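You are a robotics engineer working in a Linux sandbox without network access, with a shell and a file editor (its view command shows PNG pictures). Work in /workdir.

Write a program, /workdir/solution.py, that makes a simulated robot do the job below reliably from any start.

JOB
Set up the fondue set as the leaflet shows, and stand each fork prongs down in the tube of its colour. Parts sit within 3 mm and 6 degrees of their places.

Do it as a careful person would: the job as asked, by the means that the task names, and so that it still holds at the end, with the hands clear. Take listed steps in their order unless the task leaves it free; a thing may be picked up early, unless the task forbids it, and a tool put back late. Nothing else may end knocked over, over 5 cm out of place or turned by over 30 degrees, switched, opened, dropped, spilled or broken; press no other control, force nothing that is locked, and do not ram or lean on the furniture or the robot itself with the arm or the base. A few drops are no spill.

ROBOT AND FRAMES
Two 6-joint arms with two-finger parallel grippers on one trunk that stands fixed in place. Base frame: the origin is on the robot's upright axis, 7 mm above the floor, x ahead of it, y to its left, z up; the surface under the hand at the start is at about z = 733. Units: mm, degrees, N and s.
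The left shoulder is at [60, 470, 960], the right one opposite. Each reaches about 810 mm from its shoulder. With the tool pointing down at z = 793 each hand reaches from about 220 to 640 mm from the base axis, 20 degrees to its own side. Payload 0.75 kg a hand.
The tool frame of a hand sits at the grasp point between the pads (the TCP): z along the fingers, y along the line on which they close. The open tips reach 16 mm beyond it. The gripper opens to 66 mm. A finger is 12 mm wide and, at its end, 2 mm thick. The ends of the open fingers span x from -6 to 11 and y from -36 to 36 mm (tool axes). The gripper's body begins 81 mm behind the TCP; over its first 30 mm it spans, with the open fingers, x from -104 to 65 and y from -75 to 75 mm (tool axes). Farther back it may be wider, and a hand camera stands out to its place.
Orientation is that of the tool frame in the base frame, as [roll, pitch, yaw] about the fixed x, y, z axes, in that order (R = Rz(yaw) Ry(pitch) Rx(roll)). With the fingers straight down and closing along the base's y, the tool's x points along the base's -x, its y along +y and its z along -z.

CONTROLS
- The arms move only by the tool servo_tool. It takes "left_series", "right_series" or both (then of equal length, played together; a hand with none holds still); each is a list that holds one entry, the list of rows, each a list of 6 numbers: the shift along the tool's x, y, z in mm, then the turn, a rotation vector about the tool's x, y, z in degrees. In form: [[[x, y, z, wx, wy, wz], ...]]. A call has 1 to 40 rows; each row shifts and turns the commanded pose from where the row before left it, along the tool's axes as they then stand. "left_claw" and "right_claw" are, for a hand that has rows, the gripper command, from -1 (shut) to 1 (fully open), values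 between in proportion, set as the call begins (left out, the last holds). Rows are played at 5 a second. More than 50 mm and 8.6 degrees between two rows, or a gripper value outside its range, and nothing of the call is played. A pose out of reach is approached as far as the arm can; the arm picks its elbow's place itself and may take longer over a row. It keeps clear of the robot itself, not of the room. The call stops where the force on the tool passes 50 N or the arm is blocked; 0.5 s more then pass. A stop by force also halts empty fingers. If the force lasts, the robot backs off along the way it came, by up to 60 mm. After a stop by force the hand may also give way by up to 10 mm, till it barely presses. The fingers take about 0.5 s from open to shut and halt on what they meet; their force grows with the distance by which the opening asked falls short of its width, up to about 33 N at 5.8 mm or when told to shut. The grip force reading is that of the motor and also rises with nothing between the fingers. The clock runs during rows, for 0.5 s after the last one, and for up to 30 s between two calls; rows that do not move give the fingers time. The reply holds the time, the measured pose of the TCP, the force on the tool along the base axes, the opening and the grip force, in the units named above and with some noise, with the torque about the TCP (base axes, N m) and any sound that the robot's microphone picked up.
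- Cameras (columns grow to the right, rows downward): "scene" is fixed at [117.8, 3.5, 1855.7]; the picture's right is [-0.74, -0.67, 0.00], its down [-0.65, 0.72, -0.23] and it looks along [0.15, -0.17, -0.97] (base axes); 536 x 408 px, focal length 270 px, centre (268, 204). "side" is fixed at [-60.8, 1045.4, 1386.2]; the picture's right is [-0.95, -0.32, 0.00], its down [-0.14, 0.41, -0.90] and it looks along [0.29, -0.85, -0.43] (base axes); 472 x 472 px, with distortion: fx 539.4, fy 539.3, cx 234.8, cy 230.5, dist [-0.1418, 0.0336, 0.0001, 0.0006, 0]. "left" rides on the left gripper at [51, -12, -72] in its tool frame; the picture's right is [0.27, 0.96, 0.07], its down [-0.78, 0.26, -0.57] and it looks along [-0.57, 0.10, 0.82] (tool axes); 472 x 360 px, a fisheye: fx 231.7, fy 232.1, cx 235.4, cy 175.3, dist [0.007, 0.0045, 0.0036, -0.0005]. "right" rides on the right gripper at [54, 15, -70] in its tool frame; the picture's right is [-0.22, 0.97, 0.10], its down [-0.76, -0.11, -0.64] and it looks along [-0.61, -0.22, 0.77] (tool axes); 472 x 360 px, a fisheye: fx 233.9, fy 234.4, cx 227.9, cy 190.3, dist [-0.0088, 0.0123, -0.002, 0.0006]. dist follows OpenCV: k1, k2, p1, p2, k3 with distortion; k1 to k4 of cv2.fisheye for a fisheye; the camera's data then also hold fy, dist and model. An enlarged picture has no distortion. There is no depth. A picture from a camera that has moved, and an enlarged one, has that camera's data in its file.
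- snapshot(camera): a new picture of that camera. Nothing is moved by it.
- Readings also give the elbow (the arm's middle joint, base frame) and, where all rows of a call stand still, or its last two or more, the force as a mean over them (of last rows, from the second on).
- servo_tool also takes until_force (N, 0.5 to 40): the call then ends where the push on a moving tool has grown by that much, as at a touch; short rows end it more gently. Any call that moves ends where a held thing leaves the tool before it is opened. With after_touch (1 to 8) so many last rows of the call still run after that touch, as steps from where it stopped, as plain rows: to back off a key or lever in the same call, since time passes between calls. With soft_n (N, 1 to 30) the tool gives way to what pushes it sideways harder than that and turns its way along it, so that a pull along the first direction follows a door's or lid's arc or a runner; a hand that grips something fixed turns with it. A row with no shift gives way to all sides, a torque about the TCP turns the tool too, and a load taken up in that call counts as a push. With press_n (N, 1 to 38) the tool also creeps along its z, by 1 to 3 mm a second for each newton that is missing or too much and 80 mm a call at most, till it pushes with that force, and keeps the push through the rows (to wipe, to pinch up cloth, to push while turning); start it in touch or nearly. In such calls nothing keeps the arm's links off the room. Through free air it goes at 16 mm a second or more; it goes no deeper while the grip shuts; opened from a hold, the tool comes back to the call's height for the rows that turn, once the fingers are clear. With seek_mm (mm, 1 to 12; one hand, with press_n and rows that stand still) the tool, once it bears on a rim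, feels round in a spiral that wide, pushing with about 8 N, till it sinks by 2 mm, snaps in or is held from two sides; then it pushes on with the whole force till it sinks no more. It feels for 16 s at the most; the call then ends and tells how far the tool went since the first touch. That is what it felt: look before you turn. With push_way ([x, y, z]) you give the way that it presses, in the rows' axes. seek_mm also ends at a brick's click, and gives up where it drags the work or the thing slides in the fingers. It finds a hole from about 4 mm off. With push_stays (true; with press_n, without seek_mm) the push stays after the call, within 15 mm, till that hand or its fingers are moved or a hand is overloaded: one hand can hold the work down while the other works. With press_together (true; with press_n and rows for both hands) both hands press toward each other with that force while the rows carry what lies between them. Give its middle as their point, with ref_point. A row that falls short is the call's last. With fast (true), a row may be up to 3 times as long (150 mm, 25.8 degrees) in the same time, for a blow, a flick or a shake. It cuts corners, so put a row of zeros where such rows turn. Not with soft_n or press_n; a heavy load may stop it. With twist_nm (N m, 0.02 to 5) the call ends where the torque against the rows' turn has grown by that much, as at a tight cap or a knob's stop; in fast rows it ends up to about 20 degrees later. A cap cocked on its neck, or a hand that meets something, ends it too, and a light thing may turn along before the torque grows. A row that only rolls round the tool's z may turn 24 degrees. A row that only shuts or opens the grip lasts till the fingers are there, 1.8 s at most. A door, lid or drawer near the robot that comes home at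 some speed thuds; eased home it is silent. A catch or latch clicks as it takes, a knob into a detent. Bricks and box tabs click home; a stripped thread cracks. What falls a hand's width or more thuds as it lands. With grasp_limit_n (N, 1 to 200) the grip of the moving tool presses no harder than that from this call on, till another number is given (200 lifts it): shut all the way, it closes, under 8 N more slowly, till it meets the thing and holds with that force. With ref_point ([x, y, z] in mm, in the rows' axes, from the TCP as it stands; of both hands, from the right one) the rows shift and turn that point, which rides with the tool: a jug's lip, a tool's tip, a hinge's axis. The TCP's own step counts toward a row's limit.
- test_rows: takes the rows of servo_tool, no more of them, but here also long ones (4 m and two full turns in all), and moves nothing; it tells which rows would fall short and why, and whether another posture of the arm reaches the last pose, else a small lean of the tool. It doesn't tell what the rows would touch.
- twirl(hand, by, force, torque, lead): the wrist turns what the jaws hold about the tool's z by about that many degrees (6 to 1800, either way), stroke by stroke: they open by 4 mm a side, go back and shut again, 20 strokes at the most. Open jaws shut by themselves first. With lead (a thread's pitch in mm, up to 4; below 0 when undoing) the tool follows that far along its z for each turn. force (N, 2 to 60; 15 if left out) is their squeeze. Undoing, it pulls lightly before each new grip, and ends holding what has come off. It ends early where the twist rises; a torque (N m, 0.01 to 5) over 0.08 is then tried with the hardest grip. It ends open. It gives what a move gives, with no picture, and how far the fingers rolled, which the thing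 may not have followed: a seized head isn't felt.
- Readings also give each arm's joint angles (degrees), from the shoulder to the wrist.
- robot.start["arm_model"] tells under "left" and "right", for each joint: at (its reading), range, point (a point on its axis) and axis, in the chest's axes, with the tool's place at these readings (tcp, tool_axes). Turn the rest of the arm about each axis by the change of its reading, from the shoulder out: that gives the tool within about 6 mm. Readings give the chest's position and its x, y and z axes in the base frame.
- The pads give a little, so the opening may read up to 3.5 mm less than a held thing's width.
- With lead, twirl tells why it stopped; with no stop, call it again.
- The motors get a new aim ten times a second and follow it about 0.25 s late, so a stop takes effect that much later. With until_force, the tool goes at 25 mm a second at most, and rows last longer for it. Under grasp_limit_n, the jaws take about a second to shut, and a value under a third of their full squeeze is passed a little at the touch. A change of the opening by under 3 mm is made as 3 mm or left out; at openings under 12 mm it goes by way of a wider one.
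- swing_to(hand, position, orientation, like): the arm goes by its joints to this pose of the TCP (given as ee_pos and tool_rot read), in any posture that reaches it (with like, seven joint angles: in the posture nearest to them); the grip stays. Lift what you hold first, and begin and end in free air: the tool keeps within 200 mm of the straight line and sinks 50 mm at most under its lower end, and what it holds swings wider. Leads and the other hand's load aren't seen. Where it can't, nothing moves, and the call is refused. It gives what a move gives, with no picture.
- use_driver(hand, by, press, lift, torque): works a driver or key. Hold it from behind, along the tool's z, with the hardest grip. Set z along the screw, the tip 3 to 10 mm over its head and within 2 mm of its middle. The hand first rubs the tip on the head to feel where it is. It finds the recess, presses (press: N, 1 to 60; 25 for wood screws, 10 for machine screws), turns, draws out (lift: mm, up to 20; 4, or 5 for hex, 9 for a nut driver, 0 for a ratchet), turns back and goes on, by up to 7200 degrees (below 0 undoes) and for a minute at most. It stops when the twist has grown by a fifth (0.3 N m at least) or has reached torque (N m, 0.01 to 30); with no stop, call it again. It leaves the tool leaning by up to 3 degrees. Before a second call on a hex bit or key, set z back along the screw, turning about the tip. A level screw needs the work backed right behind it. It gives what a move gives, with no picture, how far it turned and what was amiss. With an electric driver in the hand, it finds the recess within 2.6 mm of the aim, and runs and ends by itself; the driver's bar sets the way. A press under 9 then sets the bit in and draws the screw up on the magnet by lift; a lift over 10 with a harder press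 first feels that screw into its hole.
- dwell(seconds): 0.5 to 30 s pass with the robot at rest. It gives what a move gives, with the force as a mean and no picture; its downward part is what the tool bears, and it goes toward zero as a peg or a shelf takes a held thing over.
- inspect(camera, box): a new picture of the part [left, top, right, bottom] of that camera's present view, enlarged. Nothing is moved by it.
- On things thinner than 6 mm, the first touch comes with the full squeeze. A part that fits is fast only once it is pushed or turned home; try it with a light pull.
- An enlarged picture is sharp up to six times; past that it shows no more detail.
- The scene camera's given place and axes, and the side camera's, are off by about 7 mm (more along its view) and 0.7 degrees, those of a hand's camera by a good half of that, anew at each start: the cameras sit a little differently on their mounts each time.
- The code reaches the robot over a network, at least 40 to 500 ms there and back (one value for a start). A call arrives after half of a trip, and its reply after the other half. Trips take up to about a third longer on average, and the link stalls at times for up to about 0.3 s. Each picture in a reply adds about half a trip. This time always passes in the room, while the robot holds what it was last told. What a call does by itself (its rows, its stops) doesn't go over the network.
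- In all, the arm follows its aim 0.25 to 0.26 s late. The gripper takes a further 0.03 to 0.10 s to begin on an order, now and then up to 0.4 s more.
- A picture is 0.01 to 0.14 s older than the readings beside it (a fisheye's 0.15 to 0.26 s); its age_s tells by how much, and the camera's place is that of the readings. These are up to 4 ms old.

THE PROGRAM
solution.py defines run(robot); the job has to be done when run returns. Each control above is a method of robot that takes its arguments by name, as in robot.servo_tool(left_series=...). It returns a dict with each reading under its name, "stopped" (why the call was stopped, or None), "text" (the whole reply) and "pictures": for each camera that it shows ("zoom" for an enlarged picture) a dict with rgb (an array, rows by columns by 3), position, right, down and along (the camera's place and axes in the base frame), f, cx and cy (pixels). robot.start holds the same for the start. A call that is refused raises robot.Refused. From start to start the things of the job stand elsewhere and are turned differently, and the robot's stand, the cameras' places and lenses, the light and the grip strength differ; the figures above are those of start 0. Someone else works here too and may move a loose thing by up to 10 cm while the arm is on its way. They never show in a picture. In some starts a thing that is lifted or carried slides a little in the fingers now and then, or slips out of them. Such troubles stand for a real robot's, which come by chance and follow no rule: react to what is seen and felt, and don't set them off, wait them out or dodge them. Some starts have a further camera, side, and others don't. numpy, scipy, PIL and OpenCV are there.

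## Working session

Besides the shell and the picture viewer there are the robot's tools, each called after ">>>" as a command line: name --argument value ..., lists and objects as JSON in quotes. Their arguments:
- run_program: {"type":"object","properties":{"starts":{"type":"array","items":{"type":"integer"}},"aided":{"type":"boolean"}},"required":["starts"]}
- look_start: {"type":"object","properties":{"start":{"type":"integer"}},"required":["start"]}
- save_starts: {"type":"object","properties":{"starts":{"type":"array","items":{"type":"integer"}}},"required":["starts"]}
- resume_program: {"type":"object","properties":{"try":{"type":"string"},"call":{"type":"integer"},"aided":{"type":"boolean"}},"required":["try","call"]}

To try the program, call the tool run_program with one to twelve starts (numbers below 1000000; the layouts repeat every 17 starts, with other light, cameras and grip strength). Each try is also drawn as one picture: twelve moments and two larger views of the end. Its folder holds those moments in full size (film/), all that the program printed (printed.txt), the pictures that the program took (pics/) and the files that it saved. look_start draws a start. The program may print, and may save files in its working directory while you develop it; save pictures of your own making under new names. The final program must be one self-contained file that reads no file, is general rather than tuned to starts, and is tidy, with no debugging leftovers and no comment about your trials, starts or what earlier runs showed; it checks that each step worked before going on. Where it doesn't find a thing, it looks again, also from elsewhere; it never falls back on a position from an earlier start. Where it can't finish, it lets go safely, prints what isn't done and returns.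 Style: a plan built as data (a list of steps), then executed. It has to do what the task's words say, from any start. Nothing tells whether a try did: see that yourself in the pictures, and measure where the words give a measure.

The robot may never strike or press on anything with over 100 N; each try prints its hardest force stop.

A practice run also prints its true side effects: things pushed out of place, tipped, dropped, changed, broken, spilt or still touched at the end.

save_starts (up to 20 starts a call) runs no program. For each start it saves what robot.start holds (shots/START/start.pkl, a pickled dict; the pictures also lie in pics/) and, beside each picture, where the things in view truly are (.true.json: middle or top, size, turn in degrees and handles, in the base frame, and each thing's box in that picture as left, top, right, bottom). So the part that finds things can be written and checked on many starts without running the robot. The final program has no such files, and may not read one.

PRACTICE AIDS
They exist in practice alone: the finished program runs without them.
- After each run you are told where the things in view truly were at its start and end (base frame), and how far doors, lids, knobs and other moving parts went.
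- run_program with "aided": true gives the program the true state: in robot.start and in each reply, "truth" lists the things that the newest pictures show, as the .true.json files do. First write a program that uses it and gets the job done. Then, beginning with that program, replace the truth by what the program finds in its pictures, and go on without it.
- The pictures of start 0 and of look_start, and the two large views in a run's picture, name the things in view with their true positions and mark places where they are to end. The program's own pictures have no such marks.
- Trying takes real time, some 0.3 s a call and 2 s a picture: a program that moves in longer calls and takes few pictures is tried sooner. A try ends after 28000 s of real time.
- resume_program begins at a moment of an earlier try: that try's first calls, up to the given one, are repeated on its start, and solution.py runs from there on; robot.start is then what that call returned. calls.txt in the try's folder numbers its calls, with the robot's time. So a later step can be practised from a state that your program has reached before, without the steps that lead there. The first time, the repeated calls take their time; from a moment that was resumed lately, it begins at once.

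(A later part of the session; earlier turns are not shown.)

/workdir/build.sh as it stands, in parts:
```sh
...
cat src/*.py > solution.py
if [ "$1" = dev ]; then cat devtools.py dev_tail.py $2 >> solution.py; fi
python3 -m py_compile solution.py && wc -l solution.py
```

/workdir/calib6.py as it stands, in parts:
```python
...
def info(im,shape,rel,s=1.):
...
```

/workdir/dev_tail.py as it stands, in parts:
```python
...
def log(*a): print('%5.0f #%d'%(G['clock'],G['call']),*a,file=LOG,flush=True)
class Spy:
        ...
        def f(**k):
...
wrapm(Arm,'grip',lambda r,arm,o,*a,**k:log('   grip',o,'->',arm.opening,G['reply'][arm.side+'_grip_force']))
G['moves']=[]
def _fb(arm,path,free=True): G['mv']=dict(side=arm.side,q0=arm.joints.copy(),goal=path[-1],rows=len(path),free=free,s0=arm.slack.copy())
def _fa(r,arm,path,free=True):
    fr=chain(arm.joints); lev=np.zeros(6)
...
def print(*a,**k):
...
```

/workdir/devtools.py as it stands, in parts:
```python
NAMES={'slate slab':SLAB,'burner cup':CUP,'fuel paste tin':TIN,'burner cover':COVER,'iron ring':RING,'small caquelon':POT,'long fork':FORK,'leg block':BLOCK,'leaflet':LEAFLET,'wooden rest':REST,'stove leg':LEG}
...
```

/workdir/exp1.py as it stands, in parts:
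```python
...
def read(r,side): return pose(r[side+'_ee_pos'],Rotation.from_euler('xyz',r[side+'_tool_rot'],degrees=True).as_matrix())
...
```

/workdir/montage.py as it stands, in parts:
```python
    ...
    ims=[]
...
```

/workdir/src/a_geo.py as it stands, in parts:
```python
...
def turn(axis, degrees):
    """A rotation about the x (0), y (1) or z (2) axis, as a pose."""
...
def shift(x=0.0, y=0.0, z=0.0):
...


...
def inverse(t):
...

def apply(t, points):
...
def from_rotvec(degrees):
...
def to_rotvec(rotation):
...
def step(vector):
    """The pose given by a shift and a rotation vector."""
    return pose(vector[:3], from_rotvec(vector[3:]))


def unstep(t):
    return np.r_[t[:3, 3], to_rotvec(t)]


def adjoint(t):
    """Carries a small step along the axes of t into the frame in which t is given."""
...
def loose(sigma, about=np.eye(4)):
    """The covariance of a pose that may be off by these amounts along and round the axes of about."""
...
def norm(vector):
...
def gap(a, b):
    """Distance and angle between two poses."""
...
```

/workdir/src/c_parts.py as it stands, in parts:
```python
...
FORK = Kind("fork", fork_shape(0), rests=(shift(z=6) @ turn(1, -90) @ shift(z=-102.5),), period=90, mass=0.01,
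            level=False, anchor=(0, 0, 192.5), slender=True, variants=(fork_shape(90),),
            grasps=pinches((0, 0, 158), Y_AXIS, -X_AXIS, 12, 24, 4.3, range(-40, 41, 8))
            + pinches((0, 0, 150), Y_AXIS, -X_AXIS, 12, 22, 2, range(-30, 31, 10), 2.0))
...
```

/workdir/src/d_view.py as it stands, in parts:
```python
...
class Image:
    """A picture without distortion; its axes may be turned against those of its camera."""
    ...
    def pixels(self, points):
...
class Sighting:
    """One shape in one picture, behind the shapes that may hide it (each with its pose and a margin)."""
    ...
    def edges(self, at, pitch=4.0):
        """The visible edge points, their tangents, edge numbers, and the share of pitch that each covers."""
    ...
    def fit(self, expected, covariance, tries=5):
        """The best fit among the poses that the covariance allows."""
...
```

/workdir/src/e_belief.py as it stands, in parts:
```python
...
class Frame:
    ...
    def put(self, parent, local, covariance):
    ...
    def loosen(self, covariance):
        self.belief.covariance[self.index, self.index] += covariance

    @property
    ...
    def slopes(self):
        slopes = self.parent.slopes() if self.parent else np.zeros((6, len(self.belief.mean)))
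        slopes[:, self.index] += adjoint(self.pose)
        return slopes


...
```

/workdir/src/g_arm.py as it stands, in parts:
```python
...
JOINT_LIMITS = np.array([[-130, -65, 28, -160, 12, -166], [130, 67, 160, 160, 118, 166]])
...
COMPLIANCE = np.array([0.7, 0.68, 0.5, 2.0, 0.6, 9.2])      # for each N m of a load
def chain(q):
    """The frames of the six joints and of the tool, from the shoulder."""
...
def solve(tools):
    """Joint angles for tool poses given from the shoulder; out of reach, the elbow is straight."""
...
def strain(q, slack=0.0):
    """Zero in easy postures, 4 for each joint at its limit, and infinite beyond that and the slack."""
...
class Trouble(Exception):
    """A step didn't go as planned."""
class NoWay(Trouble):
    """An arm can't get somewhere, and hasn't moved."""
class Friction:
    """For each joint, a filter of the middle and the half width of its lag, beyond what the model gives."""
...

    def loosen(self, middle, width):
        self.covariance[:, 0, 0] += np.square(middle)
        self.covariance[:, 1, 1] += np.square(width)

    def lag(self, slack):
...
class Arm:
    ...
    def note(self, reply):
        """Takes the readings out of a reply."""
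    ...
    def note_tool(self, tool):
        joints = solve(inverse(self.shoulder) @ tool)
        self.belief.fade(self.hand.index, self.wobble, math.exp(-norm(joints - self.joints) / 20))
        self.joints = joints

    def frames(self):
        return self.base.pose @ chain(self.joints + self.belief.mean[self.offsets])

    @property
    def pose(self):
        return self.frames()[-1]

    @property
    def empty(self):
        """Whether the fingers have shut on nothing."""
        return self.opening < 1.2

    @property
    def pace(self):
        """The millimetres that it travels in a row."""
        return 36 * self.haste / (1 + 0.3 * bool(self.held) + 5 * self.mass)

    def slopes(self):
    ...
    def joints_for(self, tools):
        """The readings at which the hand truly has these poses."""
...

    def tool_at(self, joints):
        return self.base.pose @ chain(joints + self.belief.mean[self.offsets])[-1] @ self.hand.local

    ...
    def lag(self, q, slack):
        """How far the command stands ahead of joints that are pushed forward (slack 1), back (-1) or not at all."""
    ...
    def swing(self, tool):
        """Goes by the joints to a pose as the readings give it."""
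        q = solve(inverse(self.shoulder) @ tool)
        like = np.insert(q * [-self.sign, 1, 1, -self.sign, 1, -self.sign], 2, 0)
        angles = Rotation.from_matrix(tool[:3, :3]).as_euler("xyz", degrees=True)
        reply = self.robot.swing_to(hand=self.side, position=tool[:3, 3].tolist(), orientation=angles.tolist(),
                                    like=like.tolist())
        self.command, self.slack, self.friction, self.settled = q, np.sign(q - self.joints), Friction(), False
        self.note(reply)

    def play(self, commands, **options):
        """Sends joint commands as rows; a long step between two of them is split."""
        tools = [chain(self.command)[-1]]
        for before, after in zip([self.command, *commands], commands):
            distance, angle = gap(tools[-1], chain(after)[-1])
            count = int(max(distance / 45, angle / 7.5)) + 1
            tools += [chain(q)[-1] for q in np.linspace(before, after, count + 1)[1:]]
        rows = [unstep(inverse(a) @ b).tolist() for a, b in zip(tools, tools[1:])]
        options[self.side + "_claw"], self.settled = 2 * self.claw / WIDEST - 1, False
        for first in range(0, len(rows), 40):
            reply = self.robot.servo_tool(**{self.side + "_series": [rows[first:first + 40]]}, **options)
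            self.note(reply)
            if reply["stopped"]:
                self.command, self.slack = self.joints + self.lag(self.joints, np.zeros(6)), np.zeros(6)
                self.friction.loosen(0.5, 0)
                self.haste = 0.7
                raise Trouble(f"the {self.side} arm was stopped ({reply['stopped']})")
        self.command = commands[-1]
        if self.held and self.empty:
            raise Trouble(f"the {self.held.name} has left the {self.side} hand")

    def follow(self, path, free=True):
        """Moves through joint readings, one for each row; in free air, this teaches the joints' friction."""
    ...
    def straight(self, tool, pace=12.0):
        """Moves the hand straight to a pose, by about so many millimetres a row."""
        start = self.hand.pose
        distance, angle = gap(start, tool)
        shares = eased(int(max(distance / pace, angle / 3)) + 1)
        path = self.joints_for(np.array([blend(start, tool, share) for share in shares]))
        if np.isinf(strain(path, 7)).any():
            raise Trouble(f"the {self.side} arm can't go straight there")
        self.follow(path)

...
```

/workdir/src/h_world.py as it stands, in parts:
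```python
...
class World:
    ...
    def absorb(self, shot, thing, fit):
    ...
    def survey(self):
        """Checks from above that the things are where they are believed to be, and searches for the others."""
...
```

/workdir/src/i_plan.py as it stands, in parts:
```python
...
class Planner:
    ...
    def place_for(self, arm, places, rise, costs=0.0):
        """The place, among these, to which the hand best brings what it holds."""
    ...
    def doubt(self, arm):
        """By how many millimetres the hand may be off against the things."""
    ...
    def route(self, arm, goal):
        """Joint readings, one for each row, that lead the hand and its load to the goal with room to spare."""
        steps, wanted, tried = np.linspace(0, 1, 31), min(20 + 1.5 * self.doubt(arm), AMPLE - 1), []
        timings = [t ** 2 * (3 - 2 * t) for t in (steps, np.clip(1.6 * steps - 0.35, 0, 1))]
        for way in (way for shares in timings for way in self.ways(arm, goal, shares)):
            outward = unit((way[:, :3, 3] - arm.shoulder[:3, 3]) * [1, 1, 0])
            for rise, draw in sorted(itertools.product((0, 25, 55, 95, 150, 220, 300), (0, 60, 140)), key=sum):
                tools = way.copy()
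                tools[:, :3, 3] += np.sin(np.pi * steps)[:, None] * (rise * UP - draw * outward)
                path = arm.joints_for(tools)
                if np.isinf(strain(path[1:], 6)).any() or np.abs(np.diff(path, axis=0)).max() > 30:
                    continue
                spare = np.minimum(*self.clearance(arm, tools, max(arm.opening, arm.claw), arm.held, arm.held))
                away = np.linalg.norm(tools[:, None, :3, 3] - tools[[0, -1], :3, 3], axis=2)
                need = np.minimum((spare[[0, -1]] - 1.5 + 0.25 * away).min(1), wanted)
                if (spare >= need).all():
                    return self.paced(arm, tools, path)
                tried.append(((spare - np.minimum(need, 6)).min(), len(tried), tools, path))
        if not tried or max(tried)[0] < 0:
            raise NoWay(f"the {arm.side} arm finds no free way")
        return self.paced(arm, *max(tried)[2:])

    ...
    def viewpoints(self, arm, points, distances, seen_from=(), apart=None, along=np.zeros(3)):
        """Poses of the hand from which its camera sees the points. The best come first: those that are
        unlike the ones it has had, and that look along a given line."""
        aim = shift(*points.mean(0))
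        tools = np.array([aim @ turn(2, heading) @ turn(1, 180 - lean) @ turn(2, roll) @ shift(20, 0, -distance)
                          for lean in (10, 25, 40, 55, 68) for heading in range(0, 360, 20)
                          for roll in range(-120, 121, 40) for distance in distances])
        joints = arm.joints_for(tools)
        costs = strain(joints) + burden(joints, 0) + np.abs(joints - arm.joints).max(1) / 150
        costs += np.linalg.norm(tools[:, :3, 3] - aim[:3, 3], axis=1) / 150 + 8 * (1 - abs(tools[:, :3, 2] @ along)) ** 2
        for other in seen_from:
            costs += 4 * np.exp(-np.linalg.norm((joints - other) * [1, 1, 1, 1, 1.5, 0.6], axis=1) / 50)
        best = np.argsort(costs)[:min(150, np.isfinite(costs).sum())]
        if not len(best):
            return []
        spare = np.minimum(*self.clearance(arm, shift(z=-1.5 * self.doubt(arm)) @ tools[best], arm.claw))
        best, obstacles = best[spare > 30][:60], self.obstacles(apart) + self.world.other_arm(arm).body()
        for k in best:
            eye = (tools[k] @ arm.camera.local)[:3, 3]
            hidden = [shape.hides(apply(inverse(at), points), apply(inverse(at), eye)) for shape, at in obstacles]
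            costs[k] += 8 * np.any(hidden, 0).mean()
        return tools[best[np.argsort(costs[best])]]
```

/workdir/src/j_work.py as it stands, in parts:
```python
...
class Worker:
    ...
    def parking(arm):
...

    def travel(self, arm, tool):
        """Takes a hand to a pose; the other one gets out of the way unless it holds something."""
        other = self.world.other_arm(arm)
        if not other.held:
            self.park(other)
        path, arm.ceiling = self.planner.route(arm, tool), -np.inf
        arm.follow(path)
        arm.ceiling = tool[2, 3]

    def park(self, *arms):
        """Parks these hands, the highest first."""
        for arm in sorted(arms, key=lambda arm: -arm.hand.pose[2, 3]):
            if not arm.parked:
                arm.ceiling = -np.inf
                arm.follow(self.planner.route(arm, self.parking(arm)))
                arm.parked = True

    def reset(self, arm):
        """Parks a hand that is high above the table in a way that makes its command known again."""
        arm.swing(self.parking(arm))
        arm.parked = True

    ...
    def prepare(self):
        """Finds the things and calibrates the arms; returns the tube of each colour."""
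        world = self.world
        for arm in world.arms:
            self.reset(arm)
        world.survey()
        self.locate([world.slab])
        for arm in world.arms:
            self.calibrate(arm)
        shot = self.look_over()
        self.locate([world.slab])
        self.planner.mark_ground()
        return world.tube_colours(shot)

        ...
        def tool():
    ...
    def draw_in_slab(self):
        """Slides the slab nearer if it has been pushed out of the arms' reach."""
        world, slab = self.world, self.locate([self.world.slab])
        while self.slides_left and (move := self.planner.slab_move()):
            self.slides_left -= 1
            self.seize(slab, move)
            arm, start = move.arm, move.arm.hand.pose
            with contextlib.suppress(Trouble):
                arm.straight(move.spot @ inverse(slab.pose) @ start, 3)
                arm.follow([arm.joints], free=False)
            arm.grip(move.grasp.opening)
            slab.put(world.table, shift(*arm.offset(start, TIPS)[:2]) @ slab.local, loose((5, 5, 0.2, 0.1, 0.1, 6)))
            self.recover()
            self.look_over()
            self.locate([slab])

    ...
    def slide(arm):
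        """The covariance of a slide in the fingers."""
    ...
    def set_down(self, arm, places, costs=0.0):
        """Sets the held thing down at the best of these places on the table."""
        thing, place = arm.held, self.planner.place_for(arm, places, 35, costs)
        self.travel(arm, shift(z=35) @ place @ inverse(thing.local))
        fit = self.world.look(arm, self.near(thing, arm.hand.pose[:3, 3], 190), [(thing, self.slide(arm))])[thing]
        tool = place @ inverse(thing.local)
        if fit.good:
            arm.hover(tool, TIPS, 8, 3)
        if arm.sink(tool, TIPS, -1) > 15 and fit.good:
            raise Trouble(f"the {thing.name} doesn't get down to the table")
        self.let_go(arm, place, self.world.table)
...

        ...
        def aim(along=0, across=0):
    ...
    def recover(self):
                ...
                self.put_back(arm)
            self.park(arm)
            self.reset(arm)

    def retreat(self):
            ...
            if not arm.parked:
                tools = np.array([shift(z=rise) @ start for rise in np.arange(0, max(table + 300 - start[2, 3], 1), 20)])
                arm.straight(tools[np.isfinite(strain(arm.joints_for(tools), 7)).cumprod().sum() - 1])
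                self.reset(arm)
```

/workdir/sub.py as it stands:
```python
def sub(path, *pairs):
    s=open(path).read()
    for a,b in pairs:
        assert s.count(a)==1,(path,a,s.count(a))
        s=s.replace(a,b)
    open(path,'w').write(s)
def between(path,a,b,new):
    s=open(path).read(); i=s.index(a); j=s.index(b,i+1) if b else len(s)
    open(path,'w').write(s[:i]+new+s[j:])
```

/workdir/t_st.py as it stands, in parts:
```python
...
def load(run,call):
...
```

>>> run_program --starts '[28]'

```text
start 28: the program ran to its end; ended at 28 s after 16 calls; force stops 0; side effects: none; picture: runs/033_start28/film.png
truly, at the start (base frame, mm): slate slab middle [603.0, -80.0, 782.0], turned -89.0 degrees; burner cup middle [427.0, -173.0, 749.0], turned 102.0 degrees; fuel paste tin middle [283.0, -184.0, 752.0], turned -94.0 degrees; burner cover middle [373.0, -43.0, 746.0], turned -12.0 degrees; stove leg middle [371.0, -355.0, 788.0], turned -54.0 degrees; stove leg middle [389.0, -393.0, 788.0], turned 44.0 degrees; stove leg middle [408.0, -430.0, 788.0], turned 103.0 degrees; iron ring middle [548.0, 250.0, 753.0], turned -65.0 degrees; small caquelon middle [583.0, -382.0, 772.0], turned 50.0 degrees; long fork middle [366.0, 249.0, 744.0], turned -98.0 degrees; long fork middle [268.0, 284.0, 744.0], turned 96.0 degrees; long fork middle [309.0, 263.0, 744.0], turned -81.0 degrees; long fork middle [422.0, 274.0, 744.0], turned 93.0 degrees; leg block middle [389.0, -393.0, 751.0], turned -64.0 degrees; wooden rest middle [551.0, 252.0, 744.0], turned -85.0 degrees
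truly, at the end (base frame, mm): slate slab middle [603.0, -80.0, 782.0], turned -89.0 degrees; burner cup middle [427.0, -173.0, 749.0], turned 102.0 degrees; fuel paste tin middle [283.0, -184.0, 752.0], turned -94.0 degrees; burner cover middle [373.0, -43.0, 746.0], turned -12.0 degrees; stove leg middle [371.0, -355.0, 788.0], turned -54.0 degrees; stove leg middle [389.0, -393.0, 788.0], turned 44.0 degrees; stove leg middle [408.0, -430.0, 788.0], turned 103.0 degrees; iron ring middle [548.0, 250.0, 753.0], turned -65.0 degrees; small caquelon middle [583.0, -382.0, 772.0], turned 50.0 degrees; long fork middle [366.0, 249.0, 744.0], turned -98.0 degrees; long fork middle [268.0, 284.0, 744.0], turned 96.0 degrees; long fork middle [309.0, 263.0, 744.0], turned -81.0 degrees; long fork middle [422.0, 274.0, 744.0], turned 93.0 degrees; wooden rest middle [551.0, 252.0, 744.0], turned -85.0 degrees; leaflet middle [815.0, -2.0, 871.0], turned -87.0 degrees
```

```bash
cd /workdir && cut -c1-420 runs/033_start28/log.txt
```

```text
    4 #2 swing clock 4.4 q [-64.1  39.2  66.    8.1  70.6  29.2] cmd-q [-0.1 -0.4 -0.7  0.1 -0.4  0.5] tool [319.7  -4.8 878.4] [] None ['stopped', 'text', 'clock', 'pictures']
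    8 #3 go clock 7.8 q [-77.2  35.9  95.2  49.3  49.3 -10.2] cmd-q [-1.6 -2.   2.3  3.3 -1.5 -2.6] tool [278.9  24.  810.6] ["left hand out of reach, approached as far as the arm can: row 14 (row 14: the arm would meet the robot's body; short by 8.0 mm and 2.0 degrees)", "left joints allow a turn about the tool's z of: [180.0, -160.0]"] None ['stopped', 'text', 'clock', 'left hand out of reach, approached as far as 
    9 #4 go clock 8.8 q [-76.4  35.9  94.2  46.7  50.3  -7.7] cmd-q [-2.4  0.4  3.3  5.9 -2.5 -5.2] tool [282.   26.1 812.2] ["left hand out of reach, approached as far as the arm can: row 2 (row 2: the arm would meet the robot's body; short by 7.0 mm and 1.0 degrees)", "left joints allow a turn about the tool's z of: [50.0, -160.0]"] None ['stopped', 'text', 'clock', 'left hand out of reach, approached as far as the
   10 #5 go clock 10.0 q [-76.2  35.9  93.3  46.5  51.   -7.9] cmd-q [-2.6  0.3  4.2  6.1 -3.2 -4.9] tool [285.2  24.4 815.7] ["left joints allow a turn about the tool's z of: [60.0, -160.0]"] None ['stopped', 'text', 'clock', "left joints allow a turn about the tool's z of", 'pictures']
   11 #6 swing in place clock 10.8 q [-76.2  35.9  93.4  46.4  50.9  -7.8] cmd-q [-0.  -1.4 -0.3  0.3  0.1 -0.2] tool [285.   24.8 815.4] [] None ['stopped', 'text', 'clock', 'pictures']
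   12 #7 swing in place clock 11.5 q [-76.2  35.9  93.4  46.4  50.9  -7.8] cmd-q [ 0.  -1.4 -0.3  0.2  0.   0. ] tool [284.9  24.9 815.4] [] None ['stopped', 'text', 'clock', 'pictures']
   15 #8 back clock 14.9 q [-64.2  38.8  65.3   8.2  70.1  29.5] cmd-q [ 0.2 -0.4 -0.9 -0.1  0.3  0.3] tool [322.1  -9.7 885.8] ["left joints allow a turn about the tool's z of: [140.0, -200.0]"] None ['stopped', 'text', 'clock', "left joints allow a turn about the tool's z of", 'pictures']
   18 #9 over clock 18.3 q [-35.7  18.5  97.6   1.1  62.2  50.4] cmd-q [ 0.2 -2.3  0.4 -0.2 -0.4 -0.1] tool [408.8 223.9 893.9] ["left joints allow a turn about the tool's z of: [120.0, -220.0]"] None ['stopped', 'text', 'clock', "left joints allow a turn about the tool's z of", 'pictures']
   20 #10 low clock 20.5 q [-35.6  18.5  97.8   0.9  62.1  50.6] cmd-q [-0.1 -1.   0.2  0.  -0.2 -0.5] tool [408.3 224.  893.2] ["left joints allow a turn about the tool's z of: [120.0, -220.0]"] None ['stopped', 'text', 'clock', "left joints allow a turn about the tool's z of", 'pictures']
   21 #11 swing in place clock 21.3 q [-35.6  18.4  97.9   1.1  62.   50.6] cmd-q [ 0.  -1.2 -0.4 -0.2  0.  -0. ] tool [408.4 224.4 893.2] [] None ['stopped', 'text', 'clock', 'pictures']
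   22 #12 swing in place clock 22.1 q [-35.7  18.4  97.8   1.2  62.1  50.5] cmd-q [ 0.  -1.3 -0.3 -0.1 -0.1  0.1] tool [408.4 224.5 893.2] [] None ['stopped', 'text', 'clock', 'pictures']
   24 #13 low clock 24.2 q [-35.8  33.3  97.9   1.2  47.2  50.1] cmd-q [ 0.  -0.  -0.5 -0.3 -0.3 -0. ] tool [423.4 211.8 780.4] ["left joints allow a turn about the tool's z of: [120.0, -220.0]"] None ['stopped', 'text', 'clock', "left joints allow a turn about the tool's z of", 'pictures']
   25 #14 swing in place clock 25.1 q [-35.8  33.4  97.9   1.4  47.4  50. ] cmd-q [ 0.  -1.4 -0.2 -0.1 -0.2  0.1] tool [423.1 212.3 780. ] [] None ['stopped', 'text', 'clock', 'pictures']
   26 #15 swing in place clock 25.8 q [-35.8  33.4  97.9   1.2  47.4  50.2] cmd-q [-0.  -1.4 -0.2  0.2 -0.  -0.2] tool [423.  212.2 780. ] [] None ['stopped', 'text', 'clock', 'pictures']
   28 #16      straight err [ 1.  -0.4  1.1] 0.5 open 65.9
   28 #16 up clock 28.0 q [-35.8  26.5  96.    1.3  55.8  50. ] cmd-q [ 0.  -2.3 -0.8 -0.2  0.4  0.4] tool [424.  211.8 841.1] ["left joints allow a turn about the tool's z of: [120.0, -220.0]"] None ['stopped', 'text', 'clock', "left joints allow a turn about the tool's z of", 'pictures']
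   28 #16 END real 13
```

```bash
cd /workdir && grep -n "unstep\|[^_a-z.]step(" src/*.py | cut -c1-170; cat dev.py | head -20; cat > t_div.py <<'E'
import sys,glob,pickle
exec(''.join(open(f).read() for f in sorted(glob.glob(sys.argv[1]+'/*.py'))))
np.set_printoptions(precision=1,suppress=True,linewidth=200)
st=pickle.load(open('runs/032_start28/start.pkl','rb'))
class R: start=st; Refused=KeyError
rng=np.random.default_rng(0); out=[]
for trial in range(60):
    w=World(R); a=w.arms[1]; f=w.forks[0]; g=FORK.grasps[16]
    w.belief.covariance[a.camera.index,a.camera.index]*=0.01
    f.put(a.hand,inverse(g.at),loose((.6,.7,.6,1.2,.6,1.1),g.at@shift(z=10))); a.held=f
    im=Image(dict(rgb=np.zeros((900,900,3),'u1'),f=600,cx=450,cy=450)); S=Sighting(im,f.shape)
    truth=inverse(a.camera.pose)@f.pose@g.at@turn(1,8*rng.choice([-1,1]))@inverse(g.at); worst=0
    for n in range(4):
        if n==0: f.loosen(6*Worker.slide(a))
        exp=inverse(a.camera.pose)@f.pose; cov=w.belief.doubt(f,a.camera); at=exp
        pts,tan,num,cover=S.edges(truth); k=(pts[:,2]>140) if n%2 else (pts[:,2]<150)&(pts[:,2]>70); pts,tan,num=pts[k],tan[k],num[k]
        bias=rng.normal(size=num.max()+1)[num]*1.5; tp=im.pixels(apply(truth,pts)); wt=1/(0.8+np.bincount(num)[num]*0.14)
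        for _ in range(5):
            px,no,sl=S.slopes(at,pts,tan); off=((tp-px)*no).sum(1)+bias; info=sl.T@(sl*wt[:,None]); pull=sl.T@(wt*off)
            back=unstep(inverse(at)@exp); mv=back+cov@np.linalg.solve(np.eye(6)+info@cov,pull-info@back); at=at@step(mv)
        w.belief.absorb(f,a.camera,at,info,pull-info@mv)
        worst=max(worst,gap(at,inverse(a.camera.pose)@f.pose)[1])
    out.append((worst,abs(to_rotvec(g.at@f.local)[2])))
print(np.round(np.percentile(out,[50,90,100],axis=0).T,2).tolist())
E
python3 t_div.py src
```

```text
src/a_geo.py:65:def step(vector):
src/a_geo.py:70:def unstep(t):
src/d_view.py:186:        off = unstep(inverse(expected) @ fit.at)
src/d_view.py:211:            at = expected @ step(root @ draw)
src/d_view.py:219:                at = at @ step(gain @ (aim - image.pixels(apply(at, middle))))
src/d_view.py:236:            back, move = unstep(inverse(at) @ expected), np.zeros(6)
src/d_view.py:247:            at = at @ step(move)
src/e_belief.py:39:            off = unstep(inverse(other.pose @ at) @ frame.pose) + link @ (prior - self.mean)
src/e_belief.py:63:        return self.nominal @ step(self.belief.mean[self.index])
src/g_arm.py:260:        rows = [unstep(inverse(a) @ b).tolist() for a, b in zip(tools, tools[1:])]
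import glob,pickle,sys,time,json
for f in sorted(glob.glob('/workdir/src/*.py')): exec(compile(open(f).read(),f,'exec'))
from montage import montage
np.set_printoptions(precision=2,suppress=True,linewidth=200)
exec(open('/workdir/devtools.py').read())
[[1.48, 2.95, 5.29], [0.99, 2.11, 7.71]]
```

```bash
cd /workdir && python3 - <<'E'
from sub import *
sub('src/a_geo.py',('''    """The pose given by a shift and a rotation vector."""
    return pose(vector[:3], from_rotvec(vector[3:]))


def unstep(t):
    return np.r_[t[:3, 3], to_rotvec(t)]
''','''    """The pose reached by a shift and a turn (a rotation vector) that are made together, as a screw's."""
    half = from_rotvec(vector[3:] / 2)
    return pose(half @ vector[:3], half @ half)


def unstep(t):
    rotvec = to_rotvec(t)
    return np.r_[t[:3, 3] @ from_rotvec(rotvec / 2), rotvec]
'''))
sub('src/e_belief.py',('''        self.belief.covariance[self.index, self.index] += covariance
''','''        carry = adjoint(step(self.belief.mean[self.index] / 2))
        self.belief.covariance[self.index, self.index] += carry @ covariance @ carry.T
'''),('''        slopes[:, self.index] += adjoint(self.pose)
''','''        slopes[:, self.index] += adjoint(self.pose @ step(-self.belief.mean[self.index] / 2))
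'''))
sub('src/g_arm.py',('''        rows = [unstep(inverse(a) @ b).tolist() for a, b in zip(tools, tools[1:])]
''','''        moves = [inverse(a) @ b for a, b in zip(tools, tools[1:])]
        rows = [np.r_[move[:3, 3], to_rotvec(move)].tolist() for move in moves]
'''))
E
python3 t_div.py src
```

```text
[[0.18, 0.54, 1.47], [0.75, 1.6, 2.39]]
```

```bash
cd /workdir && python3 - <<'E'
from sub import *
sub('src/g_arm.py',('''            if reply["stopped"]:
                self.command, self.slack = self.joints + self.lag(self.joints, np.zeros(6)), np.zeros(6)
                self.friction.loosen(0.5, 0)
                self.haste = 0.7
                raise Trouble(f"the {self.side} arm was stopped ({reply['stopped']})")
''','''            if reply["stopped"] or "out of reach" in reply["text"]:
                self.haste = 0.7
                self.regain()
                raise Trouble(f"the {self.side} arm was stopped ({reply['stopped'] or 'out of reach'})")
'''),('''    def play(self, commands, **options):
''','''    def regain(self):
        """Swings to where it is, which makes the command known again after a move that was cut short."""
        self.friction = Friction()
        self.command = self.joints + self.lag(self.joints, np.zeros(6))
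        with contextlib.suppress(self.robot.Refused):
            self.swing(self.shoulder @ chain(self.command)[-1])
        self.slack = np.zeros(6)

    def play(self, commands, **options):
'''),('''        if np.isinf(strain(path, 7)).any():
            raise Trouble(f"the {self.side} arm can't go straight there")
''','''        if not self.allows(path).all():
            raise NoWay(f"the {self.side} arm can't go straight there")
'''),('''    def tool_at(self, joints):
''','''    def allows(self, path):
        """Which postures are about within the joints' limits, or at least no farther beyond them than it is now."""
        low, high = np.minimum(JOINT_LIMITS[0] - 6, self.joints - 2), np.maximum(JOINT_LIMITS[1] + 6, self.joints + 2)
        return ((path >= low) & (path <= high)).all(-1)

    def tool_at(self, joints):
'''))
sub('src/i_plan.py',('''if np.isinf(strain(path[1:], 6)).any() or''','''if not arm.allows(path).all() or'''))
sub('src/j_work.py',('''        path, arm.ceiling = self.planner.route(arm, tool), -np.inf
        arm.follow(path)
        arm.ceiling = tool[2, 3]
''','''        self.go(arm, tool)
        arm.ceiling = tool[2, 3]
'''),('''                arm.ceiling = -np.inf
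                arm.follow(self.planner.route(arm, self.parking(arm)))
''','''                self.go(arm, self.parking(arm))
'''),('''    def travel(self, arm, tool):
''','''    def go(self, arm, tool):
        if not arm.friction.plausible:
            arm.regain()
        path, arm.ceiling = self.planner.route(arm, tool), -np.inf
        arm.follow(path)

    def travel(self, arm, tool):
'''),('''            self.park(arm)
            self.reset(arm)
''','''            self.park(arm)
'''),('''        tool = place @ inverse(thing.local)
        if fit.good:
''','''        tool = self.planner.place_for(arm, place[None], 35) @ inverse(thing.local)
        if fit.good:
'''),('''                tools = np.array([shift(z=rise) @ start for rise in np.arange(0, max(table + 300 - start[2, 3], 1), 20)])
                arm.straight(tools[np.isfinite(strain(arm.joints_for(tools), 7)).cumprod().sum() - 1])
                self.reset(arm)''','''                with contextlib.suppress(Trouble):
                    for rise in np.arange(40, table + 320 - start[2, 3], 40):
                        arm.straight(shift(z=rise) @ start)
                self.swing_away(arm)'''),('''    def reset(self, arm):
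        """Parks a hand that is high above the table in a way that makes its command known again."""
''','''    def swing_away(self, arm):
        """Parks a hand that is high above the table, from any posture."""
'''),('''            self.reset(arm)
        world.survey()''','''            self.swing_away(arm)
        world.survey()'''))
sub('src/g_arm.py',('''    def loosen(self, middle, width):
''','''    @property
    def plausible(self):
        """Whether the lag is no more than friction and load can explain."""
        return (np.abs(self.mean).sum(1) < (1.2, 2, 1.5, 2, 2, 4)).all()

    def loosen(self, middle, width):
'''))
E
cat > t_fr.py <<'E'
exec(open('dev.py').read())
st=pickle.load(open('runs/032_start28/start.pkl','rb'))
class R: start=st; Refused=KeyError
w=World(R); a=w.arms[0]; out={}
mass={k.name:k.mass for k in NAMES.values()}; mass['']=0
for f in glob.glob('runs/03[02]_start*/moves.pkl'):
    if '032_start28' in f: continue
    for m in pickle.load(open(f,'rb')):
        if m['free']:
            load=0.00981*mass[m['held']]*m['lev']
            out.setdefault(m['held'] in('caquelon','iron ring'),[]).append(abs(m['cmd']-m['q']-a.lag(m['q'],m['slack'])-COMPLIANCE*load-m['slack']*.3*COMPLIANCE*abs(load)))
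for k,v in out.items(): print(k,len(v),np.percentile(v,[99,100],axis=0))
E
python3 t_fr.py; grep -n "reset\|slack=\|strain(" src/*.py | cut -c1-150
```

```text
False 5622 [[0.57 0.69 1.11 1.4  0.85 1.44]
 [1.35 1.45 1.87 2.62 1.1  2.64]]
True 433 [[0.39 0.61 0.9  1.01 0.79 1.1 ]
 [0.59 0.77 1.16 1.65 0.97 1.84]]
src/g_arm.py:42:def strain(q, slack=0.0):
src/i_plan.py:73:    def effort(arm, tools, rise, mass, slack=0.0):
src/i_plan.py:76:        return (np.maximum(strain(low, slack), strain(high, slack + 2))
src/i_plan.py:258:        costs = strain(joints) + burden(joints, 0) + np.abs(joints - arm.joints).max(1) / 150
```

```bash
cd /workdir && python3 - <<'E'
from sub import *
sub('src/g_arm.py',('''        return (np.abs(self.mean).sum(1) < (1.2, 2, 1.5, 2, 2, 4)).all()
''','''        return np.abs(self.mean).sum(1).max() < 1.5
'''),('''        self.note(reply)

    def regain''','''        self.note(reply)
        if reply["stopped"]:
            self.command = self.joints
            raise Trouble(f"the {self.side} arm was stopped ({reply['stopped']})")

    def regain'''),('contextlib.suppress(self.robot.Refused)','contextlib.suppress(Trouble, self.robot.Refused)'))
sub('src/i_plan.py',('''        costs += np.linalg.norm(tools[:, :3, 3] - aim[:3, 3], axis=1) / 150 + 8 * (1 - abs(tools[:, :3, 2] @ along)) ** 2
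''','''        costs += np.linalg.norm(tools[:, :3, 3] - aim[:3, 3], axis=1) / 150
        costs += 8 * (1 - abs(tools[:, :3, 2] @ along)) ** 2
'''))
sub('dev_tail.py',("G['moves']=[]\n","G['moves']=[]\nwrapm(Arm,'regain',None,lambda arm:log('REGAIN',arm.side,arm.friction.mean.T.ravel()))\n"))
E
awk 'length>120{print FILENAME": "FNR}' src/*.py; ./build.sh dev; cat lg.sh fin.sh
```

```text
2423 solution.py
#!/bin/bash
# short view of the logs of a run
for d in runs/$1_start*; do echo "== ${d##*start}: $(grep END $d/log.txt | tr -s ' ') $(grep -E 'TROUBLE|SOUND|Error|NOT FOUND' $d/log.txt | sed -E 's/^ *[0-9]+ //; s/TROUBLE (the )?//; s/ arm was stopped \(stopped in row/ stop/; s/\((left|right) hand\): (the)?//; s/\(the readings.*//; s/held thing left the tool.*/slip/; s/force on the tool.*/force/; s/ +/ /g' | cut -c1-60 | head -${2:-12} | tr '\n' ';')"; echo "   $(grep -o -E '[a-z]+\*? [0-9./]+ MOVED [0-9. ]+' $d/log.txt | awk '$4>3||/\*/{printf "%s %s/%s; ",$1,$4,$5}' | cut -c1-120) $(grep DONE $d/log.txt | sed -E 's/.*DONE (burner |fuel |stove |iron )?(...).*error ([0-9.]+).*/\2 \3/' | awk '$2>0.45{printf "%s %s ",$1,$2}') offers+$(grep -c -E 'hover (8.5|20.5|12.5|25.5|11.5|9.5|72.5)' $d/log.txt | awk '{print $1-12}')"; done
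#!/bin/bash
# true end poses against targets (aided runs)
python3 - $1 <<'P'
import sys,glob,re,numpy as np
T={'cup':((-52,-26,-16),-15),'tin':((-45,0,-9),None),'cover':((-38,-26,3),15),'ring':((-45,0,56),None),'caquelon':((-84.3,0,92),0)}
for f in sorted(glob.glob('runs/%s_start*/log.txt'%sys.argv[1]),key=lambda f:int(re.search(r'start(\d+)',f)[1])):
    out=[];n=0
    for l in open(f):
        if 'FINAL' not in l: continue
        n+=1; m=re.search(r'(\w+) tries (\d) error (\S+) true \[(.*?)\] yaw (\S+)',l)
        if m and m[1] in T:
            p,y=T[m[1]]; t=np.array(m[4].split(),float); yaw=float(m[5])
            if y is not None:
                r={'cup':(0,-27),'cover':(0,-27),'caquelon':(-39.3,0)}[m[1]]; c,s=np.cos(np.radians(yaw)),np.sin(np.radians(yaw)); d=np.hypot(t[0]-(c*r[0]-s*r[1])+45,t[1]-(s*r[0]+c*r[1]))
                out.append('%s %.1f/%.1f/%+.0f(%s)'%(m[1][:3],d,np.hypot(*(t-p)[:2]),yaw-y,m[3][1:]))
            else: out.append('%s %.1f'%(m[1][:3],np.hypot(*(t-p)[:2])))
    print(re.search(r'start(\d+)',f)[1],n,' '.join(out))
P
```

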